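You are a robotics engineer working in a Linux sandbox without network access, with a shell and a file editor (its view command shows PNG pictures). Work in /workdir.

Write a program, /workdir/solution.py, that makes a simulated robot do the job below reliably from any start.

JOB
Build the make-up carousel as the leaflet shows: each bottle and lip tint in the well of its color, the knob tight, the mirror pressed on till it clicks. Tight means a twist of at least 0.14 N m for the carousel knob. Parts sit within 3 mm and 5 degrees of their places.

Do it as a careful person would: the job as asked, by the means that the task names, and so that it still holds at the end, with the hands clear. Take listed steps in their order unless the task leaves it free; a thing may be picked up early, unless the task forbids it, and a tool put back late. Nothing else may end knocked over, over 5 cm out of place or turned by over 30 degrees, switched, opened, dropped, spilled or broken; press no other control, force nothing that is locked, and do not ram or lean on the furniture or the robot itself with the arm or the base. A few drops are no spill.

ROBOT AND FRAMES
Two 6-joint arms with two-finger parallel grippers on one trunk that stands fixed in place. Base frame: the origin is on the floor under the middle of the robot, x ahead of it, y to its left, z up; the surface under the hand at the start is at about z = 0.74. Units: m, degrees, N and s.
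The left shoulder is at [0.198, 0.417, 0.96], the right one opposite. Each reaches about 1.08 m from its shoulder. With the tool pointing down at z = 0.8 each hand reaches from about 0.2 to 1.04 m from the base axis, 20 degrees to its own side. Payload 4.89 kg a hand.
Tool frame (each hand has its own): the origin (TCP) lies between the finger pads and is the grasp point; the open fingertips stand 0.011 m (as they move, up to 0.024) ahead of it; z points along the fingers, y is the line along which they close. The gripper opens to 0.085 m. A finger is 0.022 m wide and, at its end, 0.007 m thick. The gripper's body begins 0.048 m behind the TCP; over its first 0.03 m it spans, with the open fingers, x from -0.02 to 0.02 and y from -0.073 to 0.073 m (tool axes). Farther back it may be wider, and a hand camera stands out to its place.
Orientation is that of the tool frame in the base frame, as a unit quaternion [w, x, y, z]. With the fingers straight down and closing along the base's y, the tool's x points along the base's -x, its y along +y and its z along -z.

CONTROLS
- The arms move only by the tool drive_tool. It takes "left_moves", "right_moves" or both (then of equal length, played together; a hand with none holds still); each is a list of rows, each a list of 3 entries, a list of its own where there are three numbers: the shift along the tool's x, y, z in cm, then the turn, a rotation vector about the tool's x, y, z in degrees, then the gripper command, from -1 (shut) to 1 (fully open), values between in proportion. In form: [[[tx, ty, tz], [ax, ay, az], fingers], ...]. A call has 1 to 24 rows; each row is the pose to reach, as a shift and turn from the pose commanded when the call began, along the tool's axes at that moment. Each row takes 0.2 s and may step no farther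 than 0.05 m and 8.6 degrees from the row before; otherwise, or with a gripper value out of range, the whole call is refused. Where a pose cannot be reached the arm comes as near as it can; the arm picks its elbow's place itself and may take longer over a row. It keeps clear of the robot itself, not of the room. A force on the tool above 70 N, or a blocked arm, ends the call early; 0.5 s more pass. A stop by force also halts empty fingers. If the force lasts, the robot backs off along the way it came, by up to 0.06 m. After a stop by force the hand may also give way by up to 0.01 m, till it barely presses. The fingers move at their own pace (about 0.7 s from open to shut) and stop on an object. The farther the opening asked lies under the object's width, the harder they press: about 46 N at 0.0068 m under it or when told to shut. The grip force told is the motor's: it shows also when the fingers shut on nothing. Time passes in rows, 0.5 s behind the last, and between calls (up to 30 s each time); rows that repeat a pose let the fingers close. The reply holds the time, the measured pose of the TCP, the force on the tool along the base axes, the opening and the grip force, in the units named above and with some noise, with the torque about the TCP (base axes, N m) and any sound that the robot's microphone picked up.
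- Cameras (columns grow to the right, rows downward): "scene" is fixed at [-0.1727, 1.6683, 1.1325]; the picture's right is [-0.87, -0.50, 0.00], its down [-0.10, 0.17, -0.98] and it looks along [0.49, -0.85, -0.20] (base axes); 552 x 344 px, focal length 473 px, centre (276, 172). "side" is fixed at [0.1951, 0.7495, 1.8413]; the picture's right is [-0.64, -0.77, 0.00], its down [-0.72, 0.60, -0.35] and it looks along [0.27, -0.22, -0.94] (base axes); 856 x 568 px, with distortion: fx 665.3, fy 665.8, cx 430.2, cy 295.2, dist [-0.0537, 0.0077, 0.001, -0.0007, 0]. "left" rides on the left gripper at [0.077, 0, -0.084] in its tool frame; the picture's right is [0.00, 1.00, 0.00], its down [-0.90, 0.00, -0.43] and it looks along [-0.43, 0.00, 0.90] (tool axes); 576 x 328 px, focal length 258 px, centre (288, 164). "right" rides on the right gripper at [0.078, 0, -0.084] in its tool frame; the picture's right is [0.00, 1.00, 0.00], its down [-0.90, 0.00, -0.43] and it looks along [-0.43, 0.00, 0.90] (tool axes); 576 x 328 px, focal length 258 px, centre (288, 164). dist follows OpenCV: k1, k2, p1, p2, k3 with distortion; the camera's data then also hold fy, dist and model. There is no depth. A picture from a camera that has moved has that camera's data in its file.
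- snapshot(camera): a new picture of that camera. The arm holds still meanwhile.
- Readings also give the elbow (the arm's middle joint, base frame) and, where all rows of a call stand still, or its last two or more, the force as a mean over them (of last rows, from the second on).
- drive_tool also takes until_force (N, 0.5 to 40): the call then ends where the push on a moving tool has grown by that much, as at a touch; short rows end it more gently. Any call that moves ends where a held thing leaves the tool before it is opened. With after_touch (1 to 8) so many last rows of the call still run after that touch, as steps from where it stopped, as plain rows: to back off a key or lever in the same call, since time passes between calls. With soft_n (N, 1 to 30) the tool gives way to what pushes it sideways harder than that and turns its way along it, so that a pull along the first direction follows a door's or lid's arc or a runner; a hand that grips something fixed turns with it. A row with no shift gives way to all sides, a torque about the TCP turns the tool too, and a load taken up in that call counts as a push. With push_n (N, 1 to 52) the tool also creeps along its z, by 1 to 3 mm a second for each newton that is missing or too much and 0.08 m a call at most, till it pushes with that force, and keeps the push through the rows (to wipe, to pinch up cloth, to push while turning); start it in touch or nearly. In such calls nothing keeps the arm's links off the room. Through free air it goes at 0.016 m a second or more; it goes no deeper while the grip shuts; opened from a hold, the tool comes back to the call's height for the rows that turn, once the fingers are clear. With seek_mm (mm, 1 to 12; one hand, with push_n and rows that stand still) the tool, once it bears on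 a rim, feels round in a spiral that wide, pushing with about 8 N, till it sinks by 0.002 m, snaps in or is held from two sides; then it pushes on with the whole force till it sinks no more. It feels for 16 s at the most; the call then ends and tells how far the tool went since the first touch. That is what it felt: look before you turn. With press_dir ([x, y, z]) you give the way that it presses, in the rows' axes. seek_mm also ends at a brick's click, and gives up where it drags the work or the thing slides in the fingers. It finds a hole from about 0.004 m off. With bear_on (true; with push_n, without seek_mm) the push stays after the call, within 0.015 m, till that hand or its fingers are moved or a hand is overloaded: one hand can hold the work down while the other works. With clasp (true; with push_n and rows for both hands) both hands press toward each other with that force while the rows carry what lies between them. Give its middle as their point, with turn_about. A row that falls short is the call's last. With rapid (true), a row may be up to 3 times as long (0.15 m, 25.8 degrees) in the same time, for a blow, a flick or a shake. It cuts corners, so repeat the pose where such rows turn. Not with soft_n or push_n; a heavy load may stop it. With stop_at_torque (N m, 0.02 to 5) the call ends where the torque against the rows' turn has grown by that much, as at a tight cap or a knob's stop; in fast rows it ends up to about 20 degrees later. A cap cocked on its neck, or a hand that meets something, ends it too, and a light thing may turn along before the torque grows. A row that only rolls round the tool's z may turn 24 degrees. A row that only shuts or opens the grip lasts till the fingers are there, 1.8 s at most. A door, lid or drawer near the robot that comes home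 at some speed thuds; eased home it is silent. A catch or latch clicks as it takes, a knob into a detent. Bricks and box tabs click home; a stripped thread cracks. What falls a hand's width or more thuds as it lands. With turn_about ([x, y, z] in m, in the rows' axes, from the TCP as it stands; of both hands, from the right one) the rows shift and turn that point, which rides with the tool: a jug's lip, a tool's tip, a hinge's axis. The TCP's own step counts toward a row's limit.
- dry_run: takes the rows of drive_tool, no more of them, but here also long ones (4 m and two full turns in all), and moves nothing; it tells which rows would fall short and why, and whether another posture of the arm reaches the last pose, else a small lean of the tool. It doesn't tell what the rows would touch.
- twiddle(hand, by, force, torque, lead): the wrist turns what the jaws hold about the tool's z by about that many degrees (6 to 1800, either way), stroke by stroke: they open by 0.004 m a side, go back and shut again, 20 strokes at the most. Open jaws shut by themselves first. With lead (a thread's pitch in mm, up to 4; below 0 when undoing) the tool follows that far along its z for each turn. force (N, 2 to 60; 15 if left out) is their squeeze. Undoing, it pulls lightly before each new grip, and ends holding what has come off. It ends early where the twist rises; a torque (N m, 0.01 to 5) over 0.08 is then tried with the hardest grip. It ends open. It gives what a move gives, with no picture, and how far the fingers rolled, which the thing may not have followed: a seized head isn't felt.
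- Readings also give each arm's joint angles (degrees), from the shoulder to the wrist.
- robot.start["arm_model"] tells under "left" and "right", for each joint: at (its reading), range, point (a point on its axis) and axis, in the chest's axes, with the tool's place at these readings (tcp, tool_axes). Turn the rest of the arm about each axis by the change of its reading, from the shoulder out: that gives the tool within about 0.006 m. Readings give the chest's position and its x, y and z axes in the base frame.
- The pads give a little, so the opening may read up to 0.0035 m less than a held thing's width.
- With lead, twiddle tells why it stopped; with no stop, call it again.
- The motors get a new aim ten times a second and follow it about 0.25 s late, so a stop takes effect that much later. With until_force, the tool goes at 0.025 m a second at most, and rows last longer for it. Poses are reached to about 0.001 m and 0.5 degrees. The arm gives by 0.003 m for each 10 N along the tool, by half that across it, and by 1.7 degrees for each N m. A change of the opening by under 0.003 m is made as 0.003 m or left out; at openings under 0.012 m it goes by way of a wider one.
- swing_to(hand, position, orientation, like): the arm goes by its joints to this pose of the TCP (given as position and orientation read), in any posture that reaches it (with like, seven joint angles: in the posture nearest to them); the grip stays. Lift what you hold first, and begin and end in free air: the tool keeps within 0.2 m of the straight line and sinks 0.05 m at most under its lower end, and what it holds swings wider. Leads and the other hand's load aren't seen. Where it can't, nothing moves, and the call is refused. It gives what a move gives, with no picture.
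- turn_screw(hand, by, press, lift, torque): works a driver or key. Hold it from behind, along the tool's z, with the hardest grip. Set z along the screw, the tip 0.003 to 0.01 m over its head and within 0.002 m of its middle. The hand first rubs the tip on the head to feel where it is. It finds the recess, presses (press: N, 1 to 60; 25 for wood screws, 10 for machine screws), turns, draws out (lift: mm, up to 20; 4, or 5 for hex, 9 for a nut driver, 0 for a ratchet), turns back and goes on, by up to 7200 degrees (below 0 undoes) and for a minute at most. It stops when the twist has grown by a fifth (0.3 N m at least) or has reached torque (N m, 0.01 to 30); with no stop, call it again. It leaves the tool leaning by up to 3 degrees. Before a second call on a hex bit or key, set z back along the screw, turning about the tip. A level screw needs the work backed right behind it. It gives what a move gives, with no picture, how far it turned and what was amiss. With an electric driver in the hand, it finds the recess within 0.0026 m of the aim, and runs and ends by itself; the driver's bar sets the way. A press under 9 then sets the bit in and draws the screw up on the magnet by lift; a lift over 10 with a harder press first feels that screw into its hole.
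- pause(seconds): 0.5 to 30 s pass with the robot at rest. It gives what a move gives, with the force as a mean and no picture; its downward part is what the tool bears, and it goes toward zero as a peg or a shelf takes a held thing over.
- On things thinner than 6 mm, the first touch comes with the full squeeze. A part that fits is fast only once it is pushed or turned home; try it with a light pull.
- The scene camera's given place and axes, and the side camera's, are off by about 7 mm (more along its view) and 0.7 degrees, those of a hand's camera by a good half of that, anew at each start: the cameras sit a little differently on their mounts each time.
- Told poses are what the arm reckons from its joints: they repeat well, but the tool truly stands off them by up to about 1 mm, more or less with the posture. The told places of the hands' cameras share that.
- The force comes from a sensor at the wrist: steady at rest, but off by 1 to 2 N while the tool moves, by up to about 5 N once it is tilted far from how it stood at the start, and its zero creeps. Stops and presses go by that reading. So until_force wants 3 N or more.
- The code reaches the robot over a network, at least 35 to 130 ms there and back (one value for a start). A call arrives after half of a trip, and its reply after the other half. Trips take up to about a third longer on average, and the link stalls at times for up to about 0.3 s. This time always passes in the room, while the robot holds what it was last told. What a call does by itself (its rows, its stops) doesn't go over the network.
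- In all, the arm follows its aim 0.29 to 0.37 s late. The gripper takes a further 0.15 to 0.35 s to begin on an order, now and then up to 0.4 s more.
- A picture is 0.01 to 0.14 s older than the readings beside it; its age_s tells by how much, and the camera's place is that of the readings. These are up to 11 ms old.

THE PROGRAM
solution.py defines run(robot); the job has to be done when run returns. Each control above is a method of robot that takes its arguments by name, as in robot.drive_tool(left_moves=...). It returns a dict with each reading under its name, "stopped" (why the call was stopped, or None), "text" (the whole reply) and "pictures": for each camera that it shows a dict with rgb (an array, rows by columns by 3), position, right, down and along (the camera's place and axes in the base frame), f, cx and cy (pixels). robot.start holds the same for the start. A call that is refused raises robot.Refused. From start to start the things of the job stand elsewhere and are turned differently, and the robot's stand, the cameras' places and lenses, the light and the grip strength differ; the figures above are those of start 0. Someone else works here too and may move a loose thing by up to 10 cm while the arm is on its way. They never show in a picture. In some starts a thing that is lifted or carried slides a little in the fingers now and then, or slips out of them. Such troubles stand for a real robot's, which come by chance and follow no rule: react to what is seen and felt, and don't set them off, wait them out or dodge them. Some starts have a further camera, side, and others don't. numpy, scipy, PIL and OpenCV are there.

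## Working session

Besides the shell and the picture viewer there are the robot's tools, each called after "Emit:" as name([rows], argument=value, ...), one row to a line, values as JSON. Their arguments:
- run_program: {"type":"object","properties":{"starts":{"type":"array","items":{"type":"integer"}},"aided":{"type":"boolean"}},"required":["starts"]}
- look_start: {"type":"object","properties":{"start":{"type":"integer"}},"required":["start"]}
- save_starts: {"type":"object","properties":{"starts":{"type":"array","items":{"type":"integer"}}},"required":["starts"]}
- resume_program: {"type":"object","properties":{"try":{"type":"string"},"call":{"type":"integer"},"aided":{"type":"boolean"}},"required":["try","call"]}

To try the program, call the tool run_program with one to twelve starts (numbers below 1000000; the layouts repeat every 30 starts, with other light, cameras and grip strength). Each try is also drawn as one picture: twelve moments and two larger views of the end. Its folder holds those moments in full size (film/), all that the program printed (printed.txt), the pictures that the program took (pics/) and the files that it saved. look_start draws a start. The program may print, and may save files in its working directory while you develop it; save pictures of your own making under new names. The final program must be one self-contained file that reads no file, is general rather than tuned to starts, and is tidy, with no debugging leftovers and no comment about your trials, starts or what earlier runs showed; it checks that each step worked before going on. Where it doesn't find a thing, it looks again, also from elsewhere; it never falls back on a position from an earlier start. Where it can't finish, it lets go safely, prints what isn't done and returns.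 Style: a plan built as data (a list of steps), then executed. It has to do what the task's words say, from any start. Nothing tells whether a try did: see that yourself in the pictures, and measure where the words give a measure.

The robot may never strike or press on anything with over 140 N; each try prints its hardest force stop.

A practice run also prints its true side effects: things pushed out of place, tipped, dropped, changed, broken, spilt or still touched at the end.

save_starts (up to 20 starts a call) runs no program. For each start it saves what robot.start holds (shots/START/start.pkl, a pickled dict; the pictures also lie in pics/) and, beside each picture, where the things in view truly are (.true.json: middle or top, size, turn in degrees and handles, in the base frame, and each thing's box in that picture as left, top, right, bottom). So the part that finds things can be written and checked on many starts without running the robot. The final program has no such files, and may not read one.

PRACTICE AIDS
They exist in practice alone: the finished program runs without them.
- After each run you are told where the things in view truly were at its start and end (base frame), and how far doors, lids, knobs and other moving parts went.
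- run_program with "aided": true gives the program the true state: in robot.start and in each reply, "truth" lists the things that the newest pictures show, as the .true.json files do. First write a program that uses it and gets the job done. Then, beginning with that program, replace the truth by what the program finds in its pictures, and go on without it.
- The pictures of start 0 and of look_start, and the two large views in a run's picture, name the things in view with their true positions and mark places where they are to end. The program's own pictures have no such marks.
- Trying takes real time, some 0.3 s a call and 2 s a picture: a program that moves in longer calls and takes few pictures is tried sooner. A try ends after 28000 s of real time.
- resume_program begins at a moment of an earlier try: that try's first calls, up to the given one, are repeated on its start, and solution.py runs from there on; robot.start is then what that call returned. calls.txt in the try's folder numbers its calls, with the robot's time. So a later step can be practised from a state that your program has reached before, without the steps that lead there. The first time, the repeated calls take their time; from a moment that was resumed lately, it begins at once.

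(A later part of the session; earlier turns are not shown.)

```bash
cd /workdir && cat src/c_gripper.py src/f_scene.py src/g_hand.py
```

```text
# ---------------------------------------------------------------------------
# The gripper's shape and the arm's kinematics
# ---------------------------------------------------------------------------

FULL_OPENING = 0.085
CAMERA_ON_TOOL = Pose([0.077, 0.0, -0.084],
                      np.array([[0, 1, 0], unit([-0.903, 0, -0.43]), unit([-0.43, 0, 0.903])]).T)


def tool_axes(heading, lean=0.0):
    """Fingers down, the camera looking toward heading; lean tips the fingers that way too."""
    return turn(z=heading) @ np.diag([-1.0, 1.0, -1.0]) @ turn(y=-lean)


def heading_of(axes):
    return bearing_of(axes[:, 1]) - 90.0


def tip_reach(opening):
    """How far the fingertips stand ahead of the TCP."""
    return float(np.sqrt(0.057 ** 2 - (opening / 2 - 0.0055) ** 2)) - 0.033


def link(start, end, width, thickness):
    """A bar between two points (y, z) of the plane in which the fingers move."""
    along = np.subtract(end, start)
    frame = Pose(np.array([0, *start]) * MM, turn(x=-np.degrees(np.arctan2(*along))))
    return box((-width / 2, width / 2), (-thickness / 2, thickness / 2),
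               (-3, np.linalg.norm(along) + 3), frame=frame)


def finger_pads(opening):
    face, tip = opening / 2 / MM, tip_reach(opening) / MM
    return [box((-11, 11), (side * face, side * (face + 7)), (tip - 37.5, tip))
            for side in (-1, 1)]


def gripper_pieces(opening):
    face, tip = opening / 2 / MM, tip_reach(opening) / MM
    elbow = 56 + 0.25 * face, -63 - 0.55 * face
    pieces = finger_pads(opening) + [
        box((-19, 19), (-30, 30), (-100, -48)),
        box((-14, 14), (-62, 62), (-100, -62)),
        cylinder(39, -290, -99),
        box((-54, -30), (-17, 17), (-122, -83)),
        box((-14, 14), (-14, 14), (-29, -2), frame=CAMERA_ON_TOOL),
        box((35, 75), (-7, 7), (-125, -101))]
    for side in (-1, 1):
        pieces += [
            box((-10, 10), (side * (face + 7), side * (face + 14)), (tip - 45, tip - 7)),
            box((-15, 15), (side * (face + 2), side * (face + 31)), (tip - 55, tip - 40)),
            link((side * elbow[0], elbow[1]), (side * (face + 25), tip - 47), 30, 14),
            link((side * 13.5, -78), (side * (face + 8), tip - 45), 38, 12)]
    return pieces


class Kinematics:
    """Closed-form inverse kinematics of one arm, with its elbow up and its wrist outward."""
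    UPPER_ARM, FOREARM, OFFSET, WRIST, TOOL = 0.425, 0.392, 0.134, 0.1, 0.242
    NEAREST = 0.29
    # Beyond the upper end of the wrist's yaw the open fingers would touch the arm.
    ELBOW_RANGE, YAW_RANGE, PITCH_RANGE, ROLL_RANGE = (14.0, 156.0), (25.0, 142.0), 260.0, 168.0

    def __init__(self, start, side):
        model = start["arm_model"][side]
        self.base = np.add(model["point"][0], start["chest position"])
        self.sense = model["axis"][0][2]

    def wrist_centre(self, pose):
        return pose.p - self.TOOL * pose.axis

    def solve(self, pose):
        """How near a pose lies to the arm's limits (0 at ease, 1 and more beyond them), the roll of the
        wrist there in degrees, and the places of the wrist's three joints."""
        wrist = self.wrist_centre(pose) - self.base
        radius = np.hypot(wrist[..., 0], wrist[..., 1])
        swing = np.arctan2(wrist[..., 1], wrist[..., 0]) - self.sense * np.arcsin(np.minimum(self.OFFSET / radius, 1))
        out = np.stack([np.cos(swing), np.sin(swing), 0 * swing], -1)
        left = np.cross(UP, out)
        hinge = unit(np.cross(pose.axis, left))
        reach = wrist - self.WRIST * hinge
        x, z = dot(reach, out), reach[..., 2]
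        elbow = np.arccos(np.clip((x * x + z * z - self.UPPER_ARM ** 2 - self.FOREARM ** 2)
                                  / (2 * self.UPPER_ARM * self.FOREARM), -1, 1))
        lift = np.arctan2(x, z) - np.arctan2(self.FOREARM * np.sin(elbow),
                                             self.UPPER_ARM + self.FOREARM * np.cos(elbow))
        elbow, pitch, yaw, roll = np.degrees([
            elbow, lift + elbow - np.arctan2(-hinge[..., 2], dot(hinge, out)),
            np.arccos(np.clip(self.sense * dot(pose.axis, left), -1, 1)),
            self.sense * np.arctan2(dot(pose.R[..., 1], hinge), -dot(pose.R[..., 0], hinge))])
        spare = np.min([(elbow - self.ELBOW_RANGE[0]) / 25, (self.ELBOW_RANGE[1] - elbow) / 8,
                        (yaw - self.YAW_RANGE[0]) / 20, (self.YAW_RANGE[1] - yaw) / 12, (self.PITCH_RANGE - pitch) / 5,
                        (self.ROLL_RANGE - np.abs(roll)) / 25, (radius - self.NEAREST) / 0.04], 0)
        joints = self.base + np.stack([reach - self.sense * self.OFFSET * left, reach, wrist], -2)
        return np.maximum(1 - spare, 0.0), roll, joints
# ---------------------------------------------------------------------------
# What the program knows of the table
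# ---------------------------------------------------------------------------

LEAFLET_LENGTH, LEAFLET_LEAN = 0.32, 24.0


class Scene:
    def __init__(self):
        self.level = TABLE_LEVEL + TRAY_THICKNESS
        self.tray, self.tray_half = Pose(), np.zeros(2)
        self.tray_rim = np.zeros((0, 3))
        self.leaflet = KDTree(np.zeros((0, 3)))
        self.things = []

    def set_tray(self, pose, half):
        self.tray, self.tray_half = pose, half
        corners = BOX_CORNERS[[0, 2, 6, 4, 0]] * [*half, 0]
        self.tray_rim = pose @ np.vstack([np.linspace(a, b, 160) for a, b in itertools.pairwise(corners)])

    def set_leaflet(self, left, right):
        """Covers the leaflet with points, given the ends of its lower edge."""
        back = np.cross(UP, unit(right - left))
        slope = np.cos(np.radians(LEAFLET_LEAN)) * UP + np.sin(np.radians(LEAFLET_LEAN)) * back
        edge = np.linspace(left, right, 45) - 0.006 * back
        self.leaflet = KDTree(np.vstack([edge + slope * rise for rise in np.arange(0, LEAFLET_LENGTH, 0.01)]))

    def past_tray_edge(self, points):
        """How far outside the tray's outline the points lie; below zero on the tray."""
        return (np.abs((self.tray.inverse @ points)[..., :2]) - self.tray_half).max(-1)

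    def ground(self, points):
        return self.level - TRAY_THICKNESS * (self.past_tray_edge(points) > 0)

    def height_over_ground(self, points):
        return float((points[:, 2] - self.ground(points)).min())

    def on_ground(self, shape, pose):
        return pose.raised(-self.height_over_ground(pose @ shape.cloud))

    def at_rest(self, pose):
        """How a part that is let go in this pose comes to stand: one that is tipped a little rights itself."""
        if 2 < pose.tilt < 45:
            return Pose([*pose.p[:2], self.level], turn_onto(pose.axis, UP) @ pose.R)
        return pose

    def is_above_ground(self, solids, pose):
        corners = pose @ solids.corners
        return (self.height_over_ground(corners) > 0.4 * MM
                and (corners[:, 2].min() > self.level or clearance(solids, pose, self.tray_rim, MM) > 0.4 * MM))

    def besides(self, *things):
        return [thing for thing in self.things if thing not in things]

    def loose(self, kind=None):
        return [thing for thing in self.things
                if thing.host is None and thing.kind in KIT and kind in (None, thing.kind)]

    def one(self, kind):
        return next(thing for thing in self.things if thing.kind == kind)

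    def large_parts(self):
        return [thing for thing in self.things if thing.kind in LARGE_PARTS]

    def poses(self):
        return {thing: thing.pose for thing in self.things}

    def restore(self, poses):
        for thing in self.things:
            thing.pose = poses[thing]

    def missing(self):
        kinds = list(KIT)
        for thing in self.things:
            if thing.kind in kinds:
                kinds.remove(thing.kind)
        return kinds

    def riders(self, host):
        """All that has been put on the host, and on that in turn."""
        return [rider for thing in self.things if thing.host is host for rider in [thing, *self.riders(thing)]]

    def carousel(self):
        return [self.one("foot"), *self.riders(self.one("foot"))]

    def top_deck(self):
        """The highest large part of the carousel as far as it is built."""
        return max((part for part in self.carousel() if part.kind in LARGE_PARTS), key=lambda part: part.pose.p[2])

    def relocate(self, thing, pose):
        """Moves a part of the carousel with its riders; the rest of the carousel stays in line with it."""
        shift = (pose.p - thing.pose.p) * [1, 1, 0]
        for each in self.carousel():
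            each.pose = each.pose.moved(shift)
        change, thing.pose = pose @ thing.pose.inverse, pose
        for each in self.riders(thing):
            each.pose = change @ each.pose

    def obstacles(self, without=(), near=None):
        points = np.vstack([self.leaflet.data] + [thing.pose @ thing.shape.cloud for thing in self.besides(*without)])
        return points if near is None else points[np.linalg.norm(points - near, axis=1) < 0.36]

    def free_spots(self, thing, centre, count):
        """Places on the tray with the most room for the thing, at an easy reach from an arm's base."""
        spots = level_grid(self.tray, self.tray_half - thing.shape.radius - 0.015, 0.01).reshape(-1, 3)
        room = KDTree(self.obstacles([thing])[:, :2]).query(spots[:, :2])[0]
        room = np.minimum(room, np.linalg.norm(spots - self.one("foot").pose.p, axis=1) - SHAPES["large tier"].radius)
        merit = np.minimum(room, 0.13) - 0.2 * np.abs(np.linalg.norm((spots - centre)[:, :2], axis=1) - 0.58)
        merit[room < thing.shape.extent + 0.005] = -np.inf
        merit -= 0.05 * (np.linalg.norm((spots - thing.middle)[:, :2], axis=1) < 0.05)
        for _ in range(count):
            if merit.max() > -np.inf:
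                spot = spots[merit.argmax()]
                merit[np.linalg.norm(spots - spot, axis=1) < 0.06] = -np.inf
                yield spot


def level_grid(frame, half, pitch):
    xs, ys = (np.arange(-h, h + pitch / 2, pitch) for h in half)
    return frame @ np.stack(np.meshgrid(xs, ys, 0.0), -1)[:, :, 0]


def clearance(solids, frame, obstacles, within=0.02):
    """The least distance from solids, given in a frame, to obstacle points."""
    local = frame.inverse @ obstacles
    extent = (np.abs(solids.R) @ solids.half[..., None])[..., 0] + within
    low, high = solids.p - extent, solids.p + extent
    local = local[((local > low.min(0)) & (local < high.max(0))).all(1)]
    near = ((local > low[:, None]) & (local < high[:, None])).all(2).any(0)
    return float(solids.distance(local[near]).min(initial=within))


# ---------------------------------------------------------------------------
# Moving a hand
# ---------------------------------------------------------------------------

ROW_SHIFT, ROW_TURN, ROW_ROLL, MAX_ROWS = 0.04, 8.0, 23.5, 22
ROLL_LIMIT = 165.0
TRANSIT_HEIGHT, CARRY_SHIFT = 0.076, 0.025
# How far a load's way may bend aside so that it stays low.
BOWS = (0.0, 0.05, -0.05, 0.1, -0.1, 0.15, -0.15)
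SEATED = 1.5 * MM
# The shares of a thing's edges from which on a picture tells of it, and is worth taking.
SHOWN, WELL_SHOWN = 0.29, 0.33
# Steps for a second look: how far aside, back and up.
SIDE_STEPS = [(0.04, 0, 0), (0.04, 0, 0.025), (0.025, 0, 0), (0.05, 0, 0.05), (0.09, 0, 0.025), (0.05, 0.08, 0),
              (0.14, 0, 0.025), (0.14, 0.05, 0), (0.05, 0.16, 0), (0.2, 0.04, 0), (0.2, 0.1, 0)]


class Setback(Exception):
    """An attempt that went wrong; the step may be tried again."""


class Failure(Exception):
    """A step that cannot be done."""


def straight(start, goal, step=ROW_SHIFT):
    distance, angle = start.gap(goal)
    count = max(1, int(np.ceil(max(distance / step, angle / ROW_TURN))))
    return [start.blend(goal, (k + 1) / count) for k in range(count)]


def through(poses, step=ROW_SHIFT):
    """Rows along straight lines from the first pose through all the others."""
    return [row for a, b in itertools.pairwise(poses) if max(a.gap(b)) > 1e-6
            for row in straight(a, b, step)] or [poses[-1]]


def bowed(path, depth):
    """The path, bent aside by that much in its middle."""
    aside = unit(np.cross(UP, path[-1].p - path[0].p)) * depth
    return [pose.moved(aside * abs(np.sin(angle)) ** 0.7) for pose, angle in zip(path, np.linspace(0, np.pi, len(path)))]


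class Hand:
    def __init__(self, robot, side, scene):
        self.robot, self.side, self.scene = robot, side, scene
        self.arm = Kinematics(robot.start, side)
        self.partner = None
        self.asked = FULL_OPENING
        self.load, self.grip, self.last_down = None, None, UP
        self.clicks, self.shunned, self.has_lost_hold = 0, [], False
        self.read(robot.start)
        self.camera = Camera(robot.start["pictures"][side], self.pose)
        outward = -self.arm.sense
        self.rest = Pose(self.arm.base + toward(42 * outward) * 0.44 + UP * 0.15, tool_axes(55 * outward))
        self.bulk_at_rest = np.array([self.rest.p, self.rest.p + UP * self.arm.TOOL,
                                      self.arm.base + toward(-48 * outward) * 0.06])

    def read(self, reply):
        w, x, y, z = reply[f"{self.side}_orientation"]
        self.pose = Pose(reply[f"{self.side}_position"], Rotation.from_quat([x, y, z, w]).as_matrix())
        self.opening = reply[f"{self.side}_width"]
        self.roll_left = ROLL_LIMIT + self.arm.sense * -reply[f"{self.side}_joint angles"][-1]
        self.force = np.array(reply[f"{self.side}_contact_force"])
        self.twist = reply[f"{self.side}_ft_torque"][2]
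        self.clicks += any(sound in reply["text"].partition("heard:")[2] for sound in ("click", "snap"))
        self.has_lost_hold |= "left the tool" in reply["text"]
        if self.load:
            self.load.pose = self.pose @ self.grip
        return reply

    @property
    def is_empty(self):
        return self.has_lost_hold or self.opening < 1.5 * MM

    def rows(self, path):
        jaws = float(np.clip(2 * self.asked / FULL_OPENING - 1, -1, 1))
        rows, last = [], np.zeros(3)
        for step in (self.pose.inverse @ pose for pose in path):
            rotation = turn_of(step.R)
            last = min(rotation, rotation - 360 * unit(rotation), key=lambda each: np.linalg.norm(each - last))
            rows.append([(step.p * 100).tolist(), last.tolist(), jaws])
        return {f"{self.side}_moves": rows}

    def play(self, rows, **options):
        try:
            reply = self.read(self.robot.drive_tool(**self.rows(rows), **options))
        except self.robot.Refused as refusal:
            raise Setback(f"a move was refused: {refusal}") from refusal
        if self.load and self.is_empty:
            raise Setback(f"the {self.load.kind} has slipped out of the fingers")
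        return reply

    def drive(self, path, **options):
        """Plays the poses as rows and returns the last reply, which tells of any stop."""
        for first in range(0, len(path), MAX_ROWS):
            rows = path[first:first + MAX_ROWS]
            rows = straight(self.pose, rows[0], 0.048)[:-1] + rows
            reply = self.play(rows, **options)
            if reply["stopped"]:
                break
        return reply

    def follow(self, path):
        """Plays a path through free air."""
        reply = self.drive(path + path[-1:])
        distance, angle = self.pose.gap(path[-1])
        if reply["stopped"] or distance > 0.006 or angle > 2.5:
            raise Setback(f"the {self.side} arm fell short: {reply['stopped'] or 'out of reach'}")

    def move(self, *goals, step=ROW_SHIFT):
        self.follow(through([self.pose, *goals], step))

    def lower(self, goal, force, step=5 * MM):
        """Goes down to the goal until something pushes back, and tells how far above it the hand is."""
        self.drive(straight(self.pose, goal, step), until_force=force)
        return self.pose.p[2] - goal.p[2]

    def press_down(self, goal, limit):
        """Pushes down to the goal or till the push reaches the limit, eases off, and tells how far above it the hand is.

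        The arm is springy, so its aim runs ahead of it while it pushes.
        """
        idle, aim = self.force[2], self.pose.p[2]
        for _ in range(16):
            way, spare = self.pose.p[2] - goal.p[2], limit - (self.force[2] - idle)
            if way < 0.5 * MM or spare < 3:
                break
            way = np.clip(way, 3 * MM, 0.04 if spare < 40 else 0.01)
            aim -= way
            if self.drive(straight(self.pose, self.pose.raised(-way), 3 * MM), until_force=min(spare, 40.0))["stopped"]:
                return self.pose.p[2] - goal.p[2]
        self.drive([self.pose.raised(self.pose.p[2] - aim)] * 2)
        return self.pose.p[2] - goal.p[2]

    def jaws(self, opening):
        self.asked = opening
        self.drive([self.pose])
        self.has_lost_hold = False

    def grasp(self, thing, width):
        self.jaws(0.0)
        if self.opening > width + MM:
            self.drive([self.pose] * 3)
        if not 0.9 * width - 1.5 * MM < self.opening < width + 2.5 * MM:
            raise Setback(f"the fingers have missed the {thing.kind}")
        self.last_down = -self.pose.R[2]

    def slides(self):
        """The sideways shifts by which its weight may have drawn the load along the pads before it was stood up."""
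        down = -self.pose.R[2]
        ways = np.linspace(self.last_down, down, int(angle_between(down, self.last_down) / 11), endpoint=False)
        return [self.pose.R @ unit(way * [1, 0, 1]) * length * MM for way in ways for length in np.arange(3, 25, 1.5)]

    def roll(self, degrees, step, **options):
        """Turns the tool about its own axis, clockwise as seen from behind it, as far as one call goes."""
        count = max(1, int(np.ceil(abs(degrees) / step)))
        turns = (degrees * np.arange(1, count + 1) / count)[:MAX_ROWS]
        return self.play([self.pose @ Pose(R=turn(z=each)) for each in turns], **options)

    def sight(self, pose):
        return Sight(self.camera, pose, self.opening, self.load, self.grip)

    def look(self):
        picture = self.robot.snapshot(camera=self.side)["pictures"][self.side]
        return View(picture["rgb"], self.camera, self.pose, self.opening, self.load, self.grip)

    def look_from_both_sides(self, subject):
        """Pictures of a thing from the left and the right of where the hand is, as far as there is room."""
        home, solids, views = self.pose, self.solids(), []
        obstacles = self.scene.obstacles([self.load], home.p)
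        around = [other.placed for other in self.scene.besides(subject, self.load)]
        needed, way_back = min(0.008, clearance(solids, home, obstacles) - MM), []
        for side in (-90, 90):
            for aside, back, rise in SIDE_STEPS:
                shift = toward(heading_of(home.R) + side) * aside - toward(heading_of(home.R)) * back
                way = [home.raised(rise), home.raised(rise).moved(shift)]
                if (self.can_take(way[1]) and outline(self.sight(way[1]), subject, around, 6.0).share > WELL_SHOWN
                        and all(clearance(solids, pose, obstacles) >= needed for pose in through(way, 0.01))):
                    self.move(*way_back, *way)
                    views.append(self.look())
                    way_back = way[:1] if rise or back else []
                    break
        if way_back:
            self.move(*way_back)
        return views

    def solids(self):
        """The gripper and its load in the tool frame."""
        load = [(self.grip, self.load.shape.pieces)] if self.load else []
        return Solids((Pose(), gripper_pieces(self.opening)), *load)

    def demands(self, pose):
        """What a pose costs the arm, and how far it goes beyond its limits or too near the table, the leaflet or the
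        other arm; below zero it does not."""
        strain, roll, joints = self.arm.solve(pose)
        points = np.concatenate([joints, pose.p[..., None, :]], -2)
        room = np.min([joints[..., 2].min(-1) - self.scene.level - 0.08,
                       self.scene.leaflet.query(joints, distance_upper_bound=0.1)[0].min(-1) - 0.08,
                       np.linalg.norm(points[..., None, :] - self.partner.bulk_at_rest, axis=-1).min((-1, -2)) - 0.24], 0)
        return 20 * strain ** 2 + np.abs(roll) / 90, np.maximum(strain - 1, -room / 0.04)

    def effort(self, pose):
        cost, excess = self.demands(pose)
        return np.where(excess < 0, cost, np.inf)

    def can_take(self, pose, slack=0.0):
        return self.demands(pose)[1] < slack

    def shuns(self, pose):
        """Whether a pose lies near one to which no way was found."""
        return np.any([(np.linalg.norm(pose.p - other.p, axis=-1) < 0.03) & ((pose.R * other.R).sum((-1, -2)) > 2.88)
                       for other in self.shunned], 0)

    def swing(self, start, goal):
        """Rows that swing the wrist round the arm's base and roll the tool within its range."""
        ends = []
        for pose in (start, goal):
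            wrist = self.arm.wrist_centre(pose) - self.arm.base
            radius, swing, heading = np.hypot(wrist[0], wrist[1]), bearing_of(wrist), heading_of(pose.R)
            middle = swing - self.arm.sense * np.degrees(np.arcsin(min(1, self.arm.OFFSET / radius)))
            ends.append([radius, swing, middle + wrap(heading - middle), pose.p[2]])
        ends = np.array(ends)
        tilts = [Pose(R=turn(z=-end[2]) @ pose.R) for end, pose in zip(ends, (start, goal))]
        poses = []
        for share in np.linspace(0, 1, 81):
            radius, swing, heading, height = ends[0] + (ends[1] - ends[0]) * share
            axes = turn(z=heading) @ tilts[0].blend(tilts[1], share).R
            point = self.arm.base + toward(swing) * radius + self.arm.TOOL * axes[:, 2]
            poses.append(Pose([point[0], point[1], height], axes))
        rows = [start]
        for pose, after in itertools.pairwise(poses):
            distance, angle = rows[-1].gap(after)
            if distance > ROW_SHIFT or angle > ROW_TURN:
                rows.append(pose)
        return rows[1:] + [goal]

    def within_reach(self, pose):
        """The pose, drawn in toward the base as far as the arm needs."""
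        inward = -toward(bearing_of(self.arm.wrist_centre(pose) - self.arm.base))
        for pull in np.arange(0.0, 0.2, 0.01):
            if self.arm.solve(pose.moved(inward * pull))[0] < 1.1:
                return pose.moved(inward * pull)
        return pose

    def route(self, goal):
        """The lowest free way to the goal: up, across and down. None if there is none."""
        margin = 0.024 if self.load else 0.012
        solids, obstacles, ends = self.solids(), self.scene.obstacles([self.load]), (self.pose, goal)
        room = [clearance(solids, end, obstacles, margin + MM) - MM for end in ends]
        floor = self.scene.level + (TRANSIT_HEIGHT if flat_distance(self.pose.p, goal.p) > 0.03 else 0.003)
        slack = 0.15 + max(0.0, *(self.demands(end)[1] for end in ends))

        def is_free(pose):
            needed = min(margin, *(free + 0.3 * pose.gap(end)[0] for free, end in zip(room, ends)))
            return (self.can_take(pose, slack) and solids.lowest(pose) > floor
                    and clearance(solids, pose, obstacles, margin) >= needed - 1e-6)

        for height in min(self.pose.p[2], goal.p[2]) + np.arange(0.0, 0.42, 0.01 if self.load else 0.02):
            a, b = (self.within_reach(end.raised(max(0.0, height - end.p[2]))) for end in ends)
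            if is_free(a) and is_free(b) and all(
                    clearance(solids, pose, obstacles) >= min(free, 0.004)
                    for leg, free in zip(([self.pose, a], [b, goal]), room) for pose in through(leg, 0.015)):
                swing = [a, *self.swing(a, b)]
                for across in (bowed(swing, depth) for depth in (BOWS if self.load else BOWS[:1])):
                    fine = through(across, 0.02)
                    if all(map(is_free, fine[len(fine) // 2:] + fine[:len(fine) // 2])):
                        return through([self.pose, *across, goal], CARRY_SHIFT if self.load else ROW_SHIFT)
        return None

    def reaches(self, path):
        """Asks the robot whether its own body is in the way."""
        picks = np.unique(np.linspace(0, len(path) - 1, 16).round().astype(int))
        try:
            reply = self.robot.dry_run(**self.rows([path[i] for i in picks]))
        except self.robot.Refused:
            return True
        return "fall short" not in reply["text"]

    def travel(self, goal, then=()):
        """Goes to the goal if there is a way, and one on from there through the further poses."""
        if goal is not self.rest:
            self.partner.park()
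        path = self.route(goal)
        if path is None or not self.reaches(path + through([goal, *then])):
            return False
        self.follow(path)
        return True

    def travel_over(self, pose, rise):
        """Goes to that height over a pose if there is a way, also down to it; if not, the pose is shunned."""
        found = self.travel(pose.raised(rise), then=[pose])
        if not found:
            self.shunned.append(pose)
        return found

    def park(self):
        if self.pose.gap(self.rest)[0] > 0.02 and not self.travel(self.rest):
            raise Setback(f"no way to park the {self.side} arm")

    def view(self, target, distance, heading, lean, spread=90):
        """A picture of the target, taken as nearly as can be from the direction asked, or None."""
        solids, obstacles = self.solids(), self.scene.obstacles([self.load], target)
        options = sorted(itertools.product(range(-spread, spread + 1, 15), range(-30, 46, 5)),
                         key=lambda option: 0.3 * abs(option[0]) + abs(option[1] - lean))
        poses = (Pose(target, tool_axes(heading + side, tilt)) @ Pose(-(CAMERA_ON_TOOL @ (UP * (distance + back))))
                 for side, tilt in options for back in (0.0, 0.02, 0.06))
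        free = (pose for pose in poses if self.can_take(pose) and clearance(solids, pose, obstacles) > 0.015
                and solids.lowest(pose) > self.scene.level + TRANSIT_HEIGHT)
        for pose in itertools.islice(free, 0, 70, 7):
            if self.travel(pose):
                return self.look()
        return None
```

```bash
cd /workdir && cat src/i_grasp.py src/l_plan.py
```

```text
# ---------------------------------------------------------------------------
# Choosing how to take a part so that it can also be put in its place
# ---------------------------------------------------------------------------

ALL_ROUND = range(0, 360, 15)
HOVER = 0.06
LEAST_ROOM, AMPLE_ROOM = 1.2 * MM, 8 * MM
# The gap beside each open finger, and what it costs.
GAPS = {6 * MM: 0.0, 3 * MM: 4.0}
SIGHT_LINE = Solids((Pose(CAMERA_ON_TOOL.p, turn_onto(UP, -CAMERA_ON_TOOL.p)), [cylinder(1, 0, 75)]))


@dataclass(frozen=True)
class Hold:
    """Where the pads may press on a part: the line of contact in its frame and its width there (mm).

    twist turns the hold about that line, in degrees.
    """
    width: float
    start: tuple
    end: tuple
    headings: tuple = ALL_ROUND
    cost: float = 0.0
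    twist: float = 0.0


def band(width, low, high, headings=ALL_ROUND, cost=0.0):
    return Hold(width, (0, 0, low), (0, 0, high), headings, cost)


def across(width, half_thickness, level, cost=0.0, twist=0.0):
    """A hold on two opposite edges of a plate."""
    return Hold(width, (0, -half_thickness, level), (0, half_thickness, level), (90, 270), cost, twist)


HOLDS = {
    "bearing": [band(47.6, 0, 8.6)],
    "large tier": [band(25.2, 14, 33.6)],
    "divider": [band(4, 20, 50, (0, 180)), band(56, 15, 40, (90, 270), 35.0), across(56, 2, 36, 45.0)],
    "spacer": [band(25.4, 14, 45.9)],
    "small tier": [band(25.6, 14, 37.7)],
    "washer": [band(25.6, -2, 1.5), band(25.6, 0.5, 4, cost=40.0)],
    "knob": [band(29.8, 0, 15.7)],
    "mirror": [across(2 * MIRROR_RADIUS, 2.5, MIRROR_CENTRE, 0.5 * abs(twist), twist) for twist in range(-60, 61, 20)]
              + [band(21.4, 0, 12.2, (90, 270), 30.0)],
    **{f"{colour} bottle": [band(15.7, 35, 61.3)] for colour in BOTTLES},
    **{f"{colour} tint": [band(18, 30, 65.4)] for colour in TINTS},
}


@dataclass(frozen=True, eq=False)
class Grasp:
    """A way to hold a part: the tool's pose in the part's frame."""
    tool: Pose
    width: float
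    cost: float


@functools.cache
def grasps_of(hold):
    """The grasps of a hold at heading zero; the less of the pads bears, the more one costs."""
    line = np.linspace(hold.start, hold.end, 40) * MM
    length, tip = math.dist(hold.start, hold.end), tip_reach(hold.width * MM)
    anchors = np.linspace(hold.start, hold.end, int(length / 3.5) + 2) * MM
    back = Pose(R=turn(z=-hold.headings[0]))
    back = back @ Pose().turned(turn(*unit(line[-1] - line[0]) * hold.twist), line[0])
    grasps = []
    slants = [(lean, bite) for lean in np.arange(-135, 136, 7.5)
              for bite in ((0, 1.2, 2.5) if length < 6 else (0,) if abs(lean) < 55 else (0, 5))]
    for (lean, bite), aside, anchor in itertools.product(slants, (0, -4.5, 4.5, -8.5, 8.5), anchors):
        tool = Pose(anchor, tool_axes(hold.headings[0], lean)) @ Pose([-aside * MM, 0, bite * MM - tip])
        on_pad = tool.inverse @ line
        margin = np.minimum(11 * MM - np.abs(on_pad[:, 0]), tip - on_pad[:, 2])
        contact = length * np.clip(margin / (2 * MM), 0, 1).mean()
        if contact > 0.45 * min(length, 17.0):
            cost = hold.cost + 35 * max(0.0, 1 - contact / min(length, 24.0)) + 0.25 * abs(aside)
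            grasps.append(Grasp(back @ tool, hold.width * MM, cost))
    return grasps


@functools.cache
def gripper_solids(opening):
    return Solids((Pose(), gripper_pieces(opening)))


@functools.cache
def gripper_core(opening):
    """Points well inside the gripper."""
    shrunk = [replace(piece, half=piece.half - 3 * MM) for piece in gripper_pieces(opening)]
    points = np.vstack([surface_points([piece], 0.015) for piece in shrunk])
    return points[points[:, 2] > -0.13]


def both_ways_up(thing):
    over = thing.pose.turned(thing.pose.R @ turn(x=180) @ thing.pose.R.T, thing.middle)
    return [thing.pose, over][:1 + thing.shape.flips]


@dataclass
class Landing:
    """A pose in which a part may be let go, the height of the way down to it, and what it costs:
    as it is, and turned about the part's axis."""
    pose: Pose
    rise: float
    cost: float = 0.0
    spin_cost: float = 0.0


@dataclass
class Transfer:
    """How a part that stands at source gets to its goal, and how wide the fingers open at either end."""
    hand: Hand
    grasp: Grasp
    source: Pose
    goal: Pose
    opening: float
    release: float
    cost: float


class Access:
    """What it costs to come straight down to a part in one pose, for each grasp of a hold and each heading.

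    The costs are rough at first; settle adds what the room round the gripper costs.
    """
    CELL, CELLS = 3 * MM, 160

    def __init__(self, planner, hold, part, rise, wanted):
        self.planner, self.hand, self.scene = planner, planner.hand, planner.hand.scene
        self.part, self.rise, self.width = part, rise, hold.width * MM
        self.cloud = part @ planner.thing.shape.cloud
        sunk = -self.scene.height_over_ground(self.cloud)
        self.sunk = sunk if sunk > -2 * MM else 0.0
        spins = Pose.stack([Pose(R=turn(z=heading)) for heading in hold.headings])
        self.tools = part @ spins @ Pose.stack([grasp.tool for grasp in grasps_of(hold)])[:, None]
        lean = np.degrees(np.arccos(np.clip(-self.tools.axis[..., 2], -1, 1)))
        self.costs = np.where((lean < 76) & wanted[:, None], 0.06 * lean + 0.002 * lean ** 2, np.inf)
        self.openings = np.zeros(self.costs.shape)
        for cost_of in (self.arm_cost, self.ground_cost, self.skyline_cost):
            places = np.argwhere(np.isfinite(self.costs))
            for first in range(0, len(places), 500):
                some = tuple(places[first:first + 500].T)
                self.costs[some] += cost_of(self.tools[some])

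    def arm_cost(self, tools):
        costs = np.maximum(self.hand.effort(tools), self.hand.effort(tools.raised(self.rise)))
        return np.where(self.hand.shuns(tools), np.inf, costs)

    def ground_cost(self, tools):
        corners = tools.raised(self.sunk) @ gripper_solids(self.width).corners
        return np.where((corners[..., 2] - self.scene.ground(corners)).min(1) > 0.4 * MM, 0.0, np.inf)

    def cells(self, points):
        index = np.round((points - self.part.p)[..., :2] / self.CELL).astype(int) + self.CELLS // 2
        return tuple(np.moveaxis(np.clip(index, 0, self.CELLS), -1, 0))

    def skyline(self):
        """The height of the highest thing over each place round the part."""
        points, heights = np.vstack([self.planner.obstacles, self.cloud]), np.zeros([self.CELLS + 1] * 2)
        np.maximum.at(heights, self.cells(points), points[:, 2])
        return np.pad(heights[1:-1, 1:-1], 1)

    def skyline_cost(self, tools):
        core = tools @ gripper_core(self.width + 2 * min(GAPS))
        return np.where((core[..., 2] > self.skyline[self.cells(core)]).all(1), 0.0, np.inf)

    def settle(self, *index):
        """Makes one cost exact, and tells whether it was rough till now."""
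        if self.openings[index]:
            return False
        tool, options = self.tools[index], [(np.inf, FULL_OPENING)]
        if self.scene.is_above_ground(gripper_solids(self.width), tool.raised(self.sunk)):
            for gap, cost in GAPS.items():
                opening = self.width + 2 * gap
                if cost < min(options)[0] and all(
                        clearance(gripper_solids(opening), tool.raised(height), self.cloud, 0.003) > 2 * MM
                        for height in (0.0, 0.01, 0.02)):
                    options.append((cost + self.planner.room_cost(tool, self.width, opening, self.rise), opening))
        cost, self.openings[index] = min(options)
        self.costs[index] += cost
        return True


class Planner:
    """Plans for one hand and one thing, as if the things in without were gone."""

    def __init__(self, hand, thing, without=()):
        self.hand, self.thing, self.scene = hand, thing, hand.scene
        self.obstacles = self.scene.obstacles([thing, *without])
        self.strays = [other for other in self.scene.loose() if other not in (thing, *without) and other.kind != "foot"]

    def room_cost(self, tool, width, opening, rise):
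        solids = gripper_solids(opening)
        hull = tool @ solids.corners
        low, high = hull.min(0) - AMPLE_ROOM, hull.max(0) + AMPLE_ROOM + UP * rise
        near = self.obstacles[((self.obstacles > low) & (self.obstacles < high)).all(1)]
        room = clearance(gripper_solids(width), tool, near, AMPLE_ROOM)
        for height in np.arange(0, min(rise, near[:, 2].max(initial=0.0) - low[2]), 0.008):
            if room >= LEAST_ROOM:
                room = min(room, clearance(solids, tool.raised(height), near, AMPLE_ROOM))
        if room < LEAST_ROOM:
            return np.inf
        return 20 * (1 - room / AMPLE_ROOM) ** 2 + 8 * (clearance(SIGHT_LINE, tool, near, 0.004) < 0.003)

    def is_clear(self, landing):
        """Whether no loose part stands where this one is to come down."""
        solids = Solids((Pose(), self.thing.shape.pieces))
        return all(clearance(solids, landing.pose.raised(height), other.pose @ other.shape.cloud) > 2 * MM
                   for other in self.strays for height in np.arange(0, 0.05, 0.004)
                   if flat_distance(other.middle, landing.pose.p) < other.shape.extent + self.thing.shape.extent)

    def sources(self):
        return [(hold, Access(self, hold, pose, HOVER, np.ones(len(grasps_of(hold)), bool)))
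                for hold in HOLDS[self.thing.kind] for pose in both_ways_up(self.thing)]

    def choices(self, landings, suits):
        """Each grasp that may serve at both ends, behind the least that it can cost."""
        for landing, (hold, start) in itertools.product(filter(self.is_clear, landings), self.sources):
            grasps = grasps_of(hold)
            wanted = np.isfinite(start.costs.min(1)) & [suits(grasp) for grasp in grasps]
            if wanted.any():
                end = Access(self, hold, landing.pose, landing.rise, wanted)
                spin_costs = np.where(np.eye(len(hold.headings)), 0.0, landing.spin_cost) + landing.cost
                for index in np.flatnonzero(np.isfinite(end.costs.min(1))):
                    extra = spin_costs + grasps[index].cost
                    yield (start.costs[index, :, None] + end.costs[index] + extra).min(), index, hold, start, end, extra

    def transfer(self, landings, suits=lambda grasp: True):
        """The best way to take the thing and let it go at one of the landings, or None."""
        best, limit, checks = None, 1000.0, 0
        for least, index, hold, start, end, extra in sorted(self.choices(landings, suits), key=lambda choice: choice[0]):
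            while least < limit and checks < (400 if best else 2000):
                costs = start.costs[index, :, None] + end.costs[index] + extra
                least, (first, last) = costs.min(), np.unravel_index(costs.argmin(), costs.shape)
                if least < limit and (start.settle(index, first) or end.settle(index, last)):
                    checks += 1
                elif least < limit:
                    grasp = replace(grasps_of(hold)[index], tool=start.part.inverse @ start.tools[index, first])
                    best = Transfer(self.hand, grasp, start.part, end.tools[index, last] @ grasp.tool.inverse,
                                    start.openings[index, first], end.openings[index, last], least)
                    limit = least - 1.0
        return best

    def push(self, pose, opening, rise):
        """The tool's best pose with its fingertips on the middle of the thing's top, or None."""
        top, options = pose @ (UP * self.thing.shape.height), []
        for heading, lean in itertools.product(ALL_ROUND, (0, 20, -20, 38, 46, -46)):
            tool = Pose(top, tool_axes(heading, lean)) @ Pose([-np.sign(lean) * 11 * MM, 0, -tip_reach(opening)])
            cost = 0.2 * abs(lean) + max(self.hand.effort(tool), self.hand.effort(tool.raised(rise)))
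            if cost < np.inf and not self.hand.shuns(tool) and self.scene.is_above_ground(gripper_solids(opening), tool):
                options.append((cost + self.room_cost(tool.raised(2 * MM), opening, opening, rise), tool))
        cost, tool = min(options, key=lambda option: option[0], default=(np.inf, None))
        return tool if cost < np.inf else None

    def rests(self):
        """Poses in which the thing can be left on the tray, the most upright first, each with its landings."""
        shape = self.thing.shape
        spots = list(self.scene.free_spots(self.thing, self.hand.arm.base, 2))
        for stance, spot in itertools.product(shape.stances(), spots):
            if stance.tilt < 1:
                yaws = range(0, 180, 45) if shape.symmetry == 180 else [0]
                rights_itself = shape.height < 2.2 * shape.radius and not shape.symmetry
                tipped = [Pose(spot, turn(*toward(way) * 25)) for way in range(0, 360, 90) if rights_itself]
                yield ([Landing(Pose(spot, turn(z=yaw)), HOVER) for yaw in yaws]
                       + [Landing(self.scene.on_ground(shape, pose), HOVER, 25.0) for pose in tipped])
            elif stance.tilt > 80:
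                for yaw in range(0, 360, 45):
                    yield [Landing(Pose(spot, turn(z=yaw)) @ stance, HOVER)]


# ---------------------------------------------------------------------------
# The job, in the leaflet's order
# ---------------------------------------------------------------------------

POST_TOP = 160.5

PLAN = [
    Step("bearing", "foot", 20.0, POST_TOP, finish="push", bite=5.0, spare=117.0),
    Step("large tier", "foot", 29.3, POST_TOP, finish="sink", bite=5.0),
    *[Step("divider", "large tier", PLATE, 16.5, toward(yaw)[:2] * SLOT_RADIUS, yaw, stretch=(3.5, 0.6))
      for yaw in (0, 90, 180, 270)],
    *[Step(f"{colour} bottle", "large tier", PLATE, 16.0, WELLS[colour]) for colour in BOTTLES],
    Step("spacer", "foot", 62.5, POST_TOP, finish="sink", bite=5.0),
    Step("small tier", "foot", 109.0, POST_TOP, like="large tier", finish="sink", bite=5.0),
    Step("washer", "foot", 147.2, POST_TOP, finish="sink", bite=5.0, spare=5.8),
    Step("knob", "foot", 150.7, POST_TOP, finish="screw", bite=3.4),
    *[Step(f"{colour} tint", "small tier", PLATE, 16.0, WELLS[colour], finish="align") for colour in TINTS],
    Step("mirror", "knob", 20.1, 29.3, like="small tier", finish="press", bite=4.5),
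]


def run(robot):
    builder, to_do = Builder(robot), list(PLAN)
    try:
        builder.survey()
        while to_do:
            builder.perform(to_do[0])
            to_do.pop(0)
        print("The carousel is built, and the mirror has clicked.")
    except (Setback, Failure) as trouble:
        print(f"Stopping: {trouble}. Not done: {', '.join(step.kind for step in to_do)}.")
    builder.clear_hands()
```

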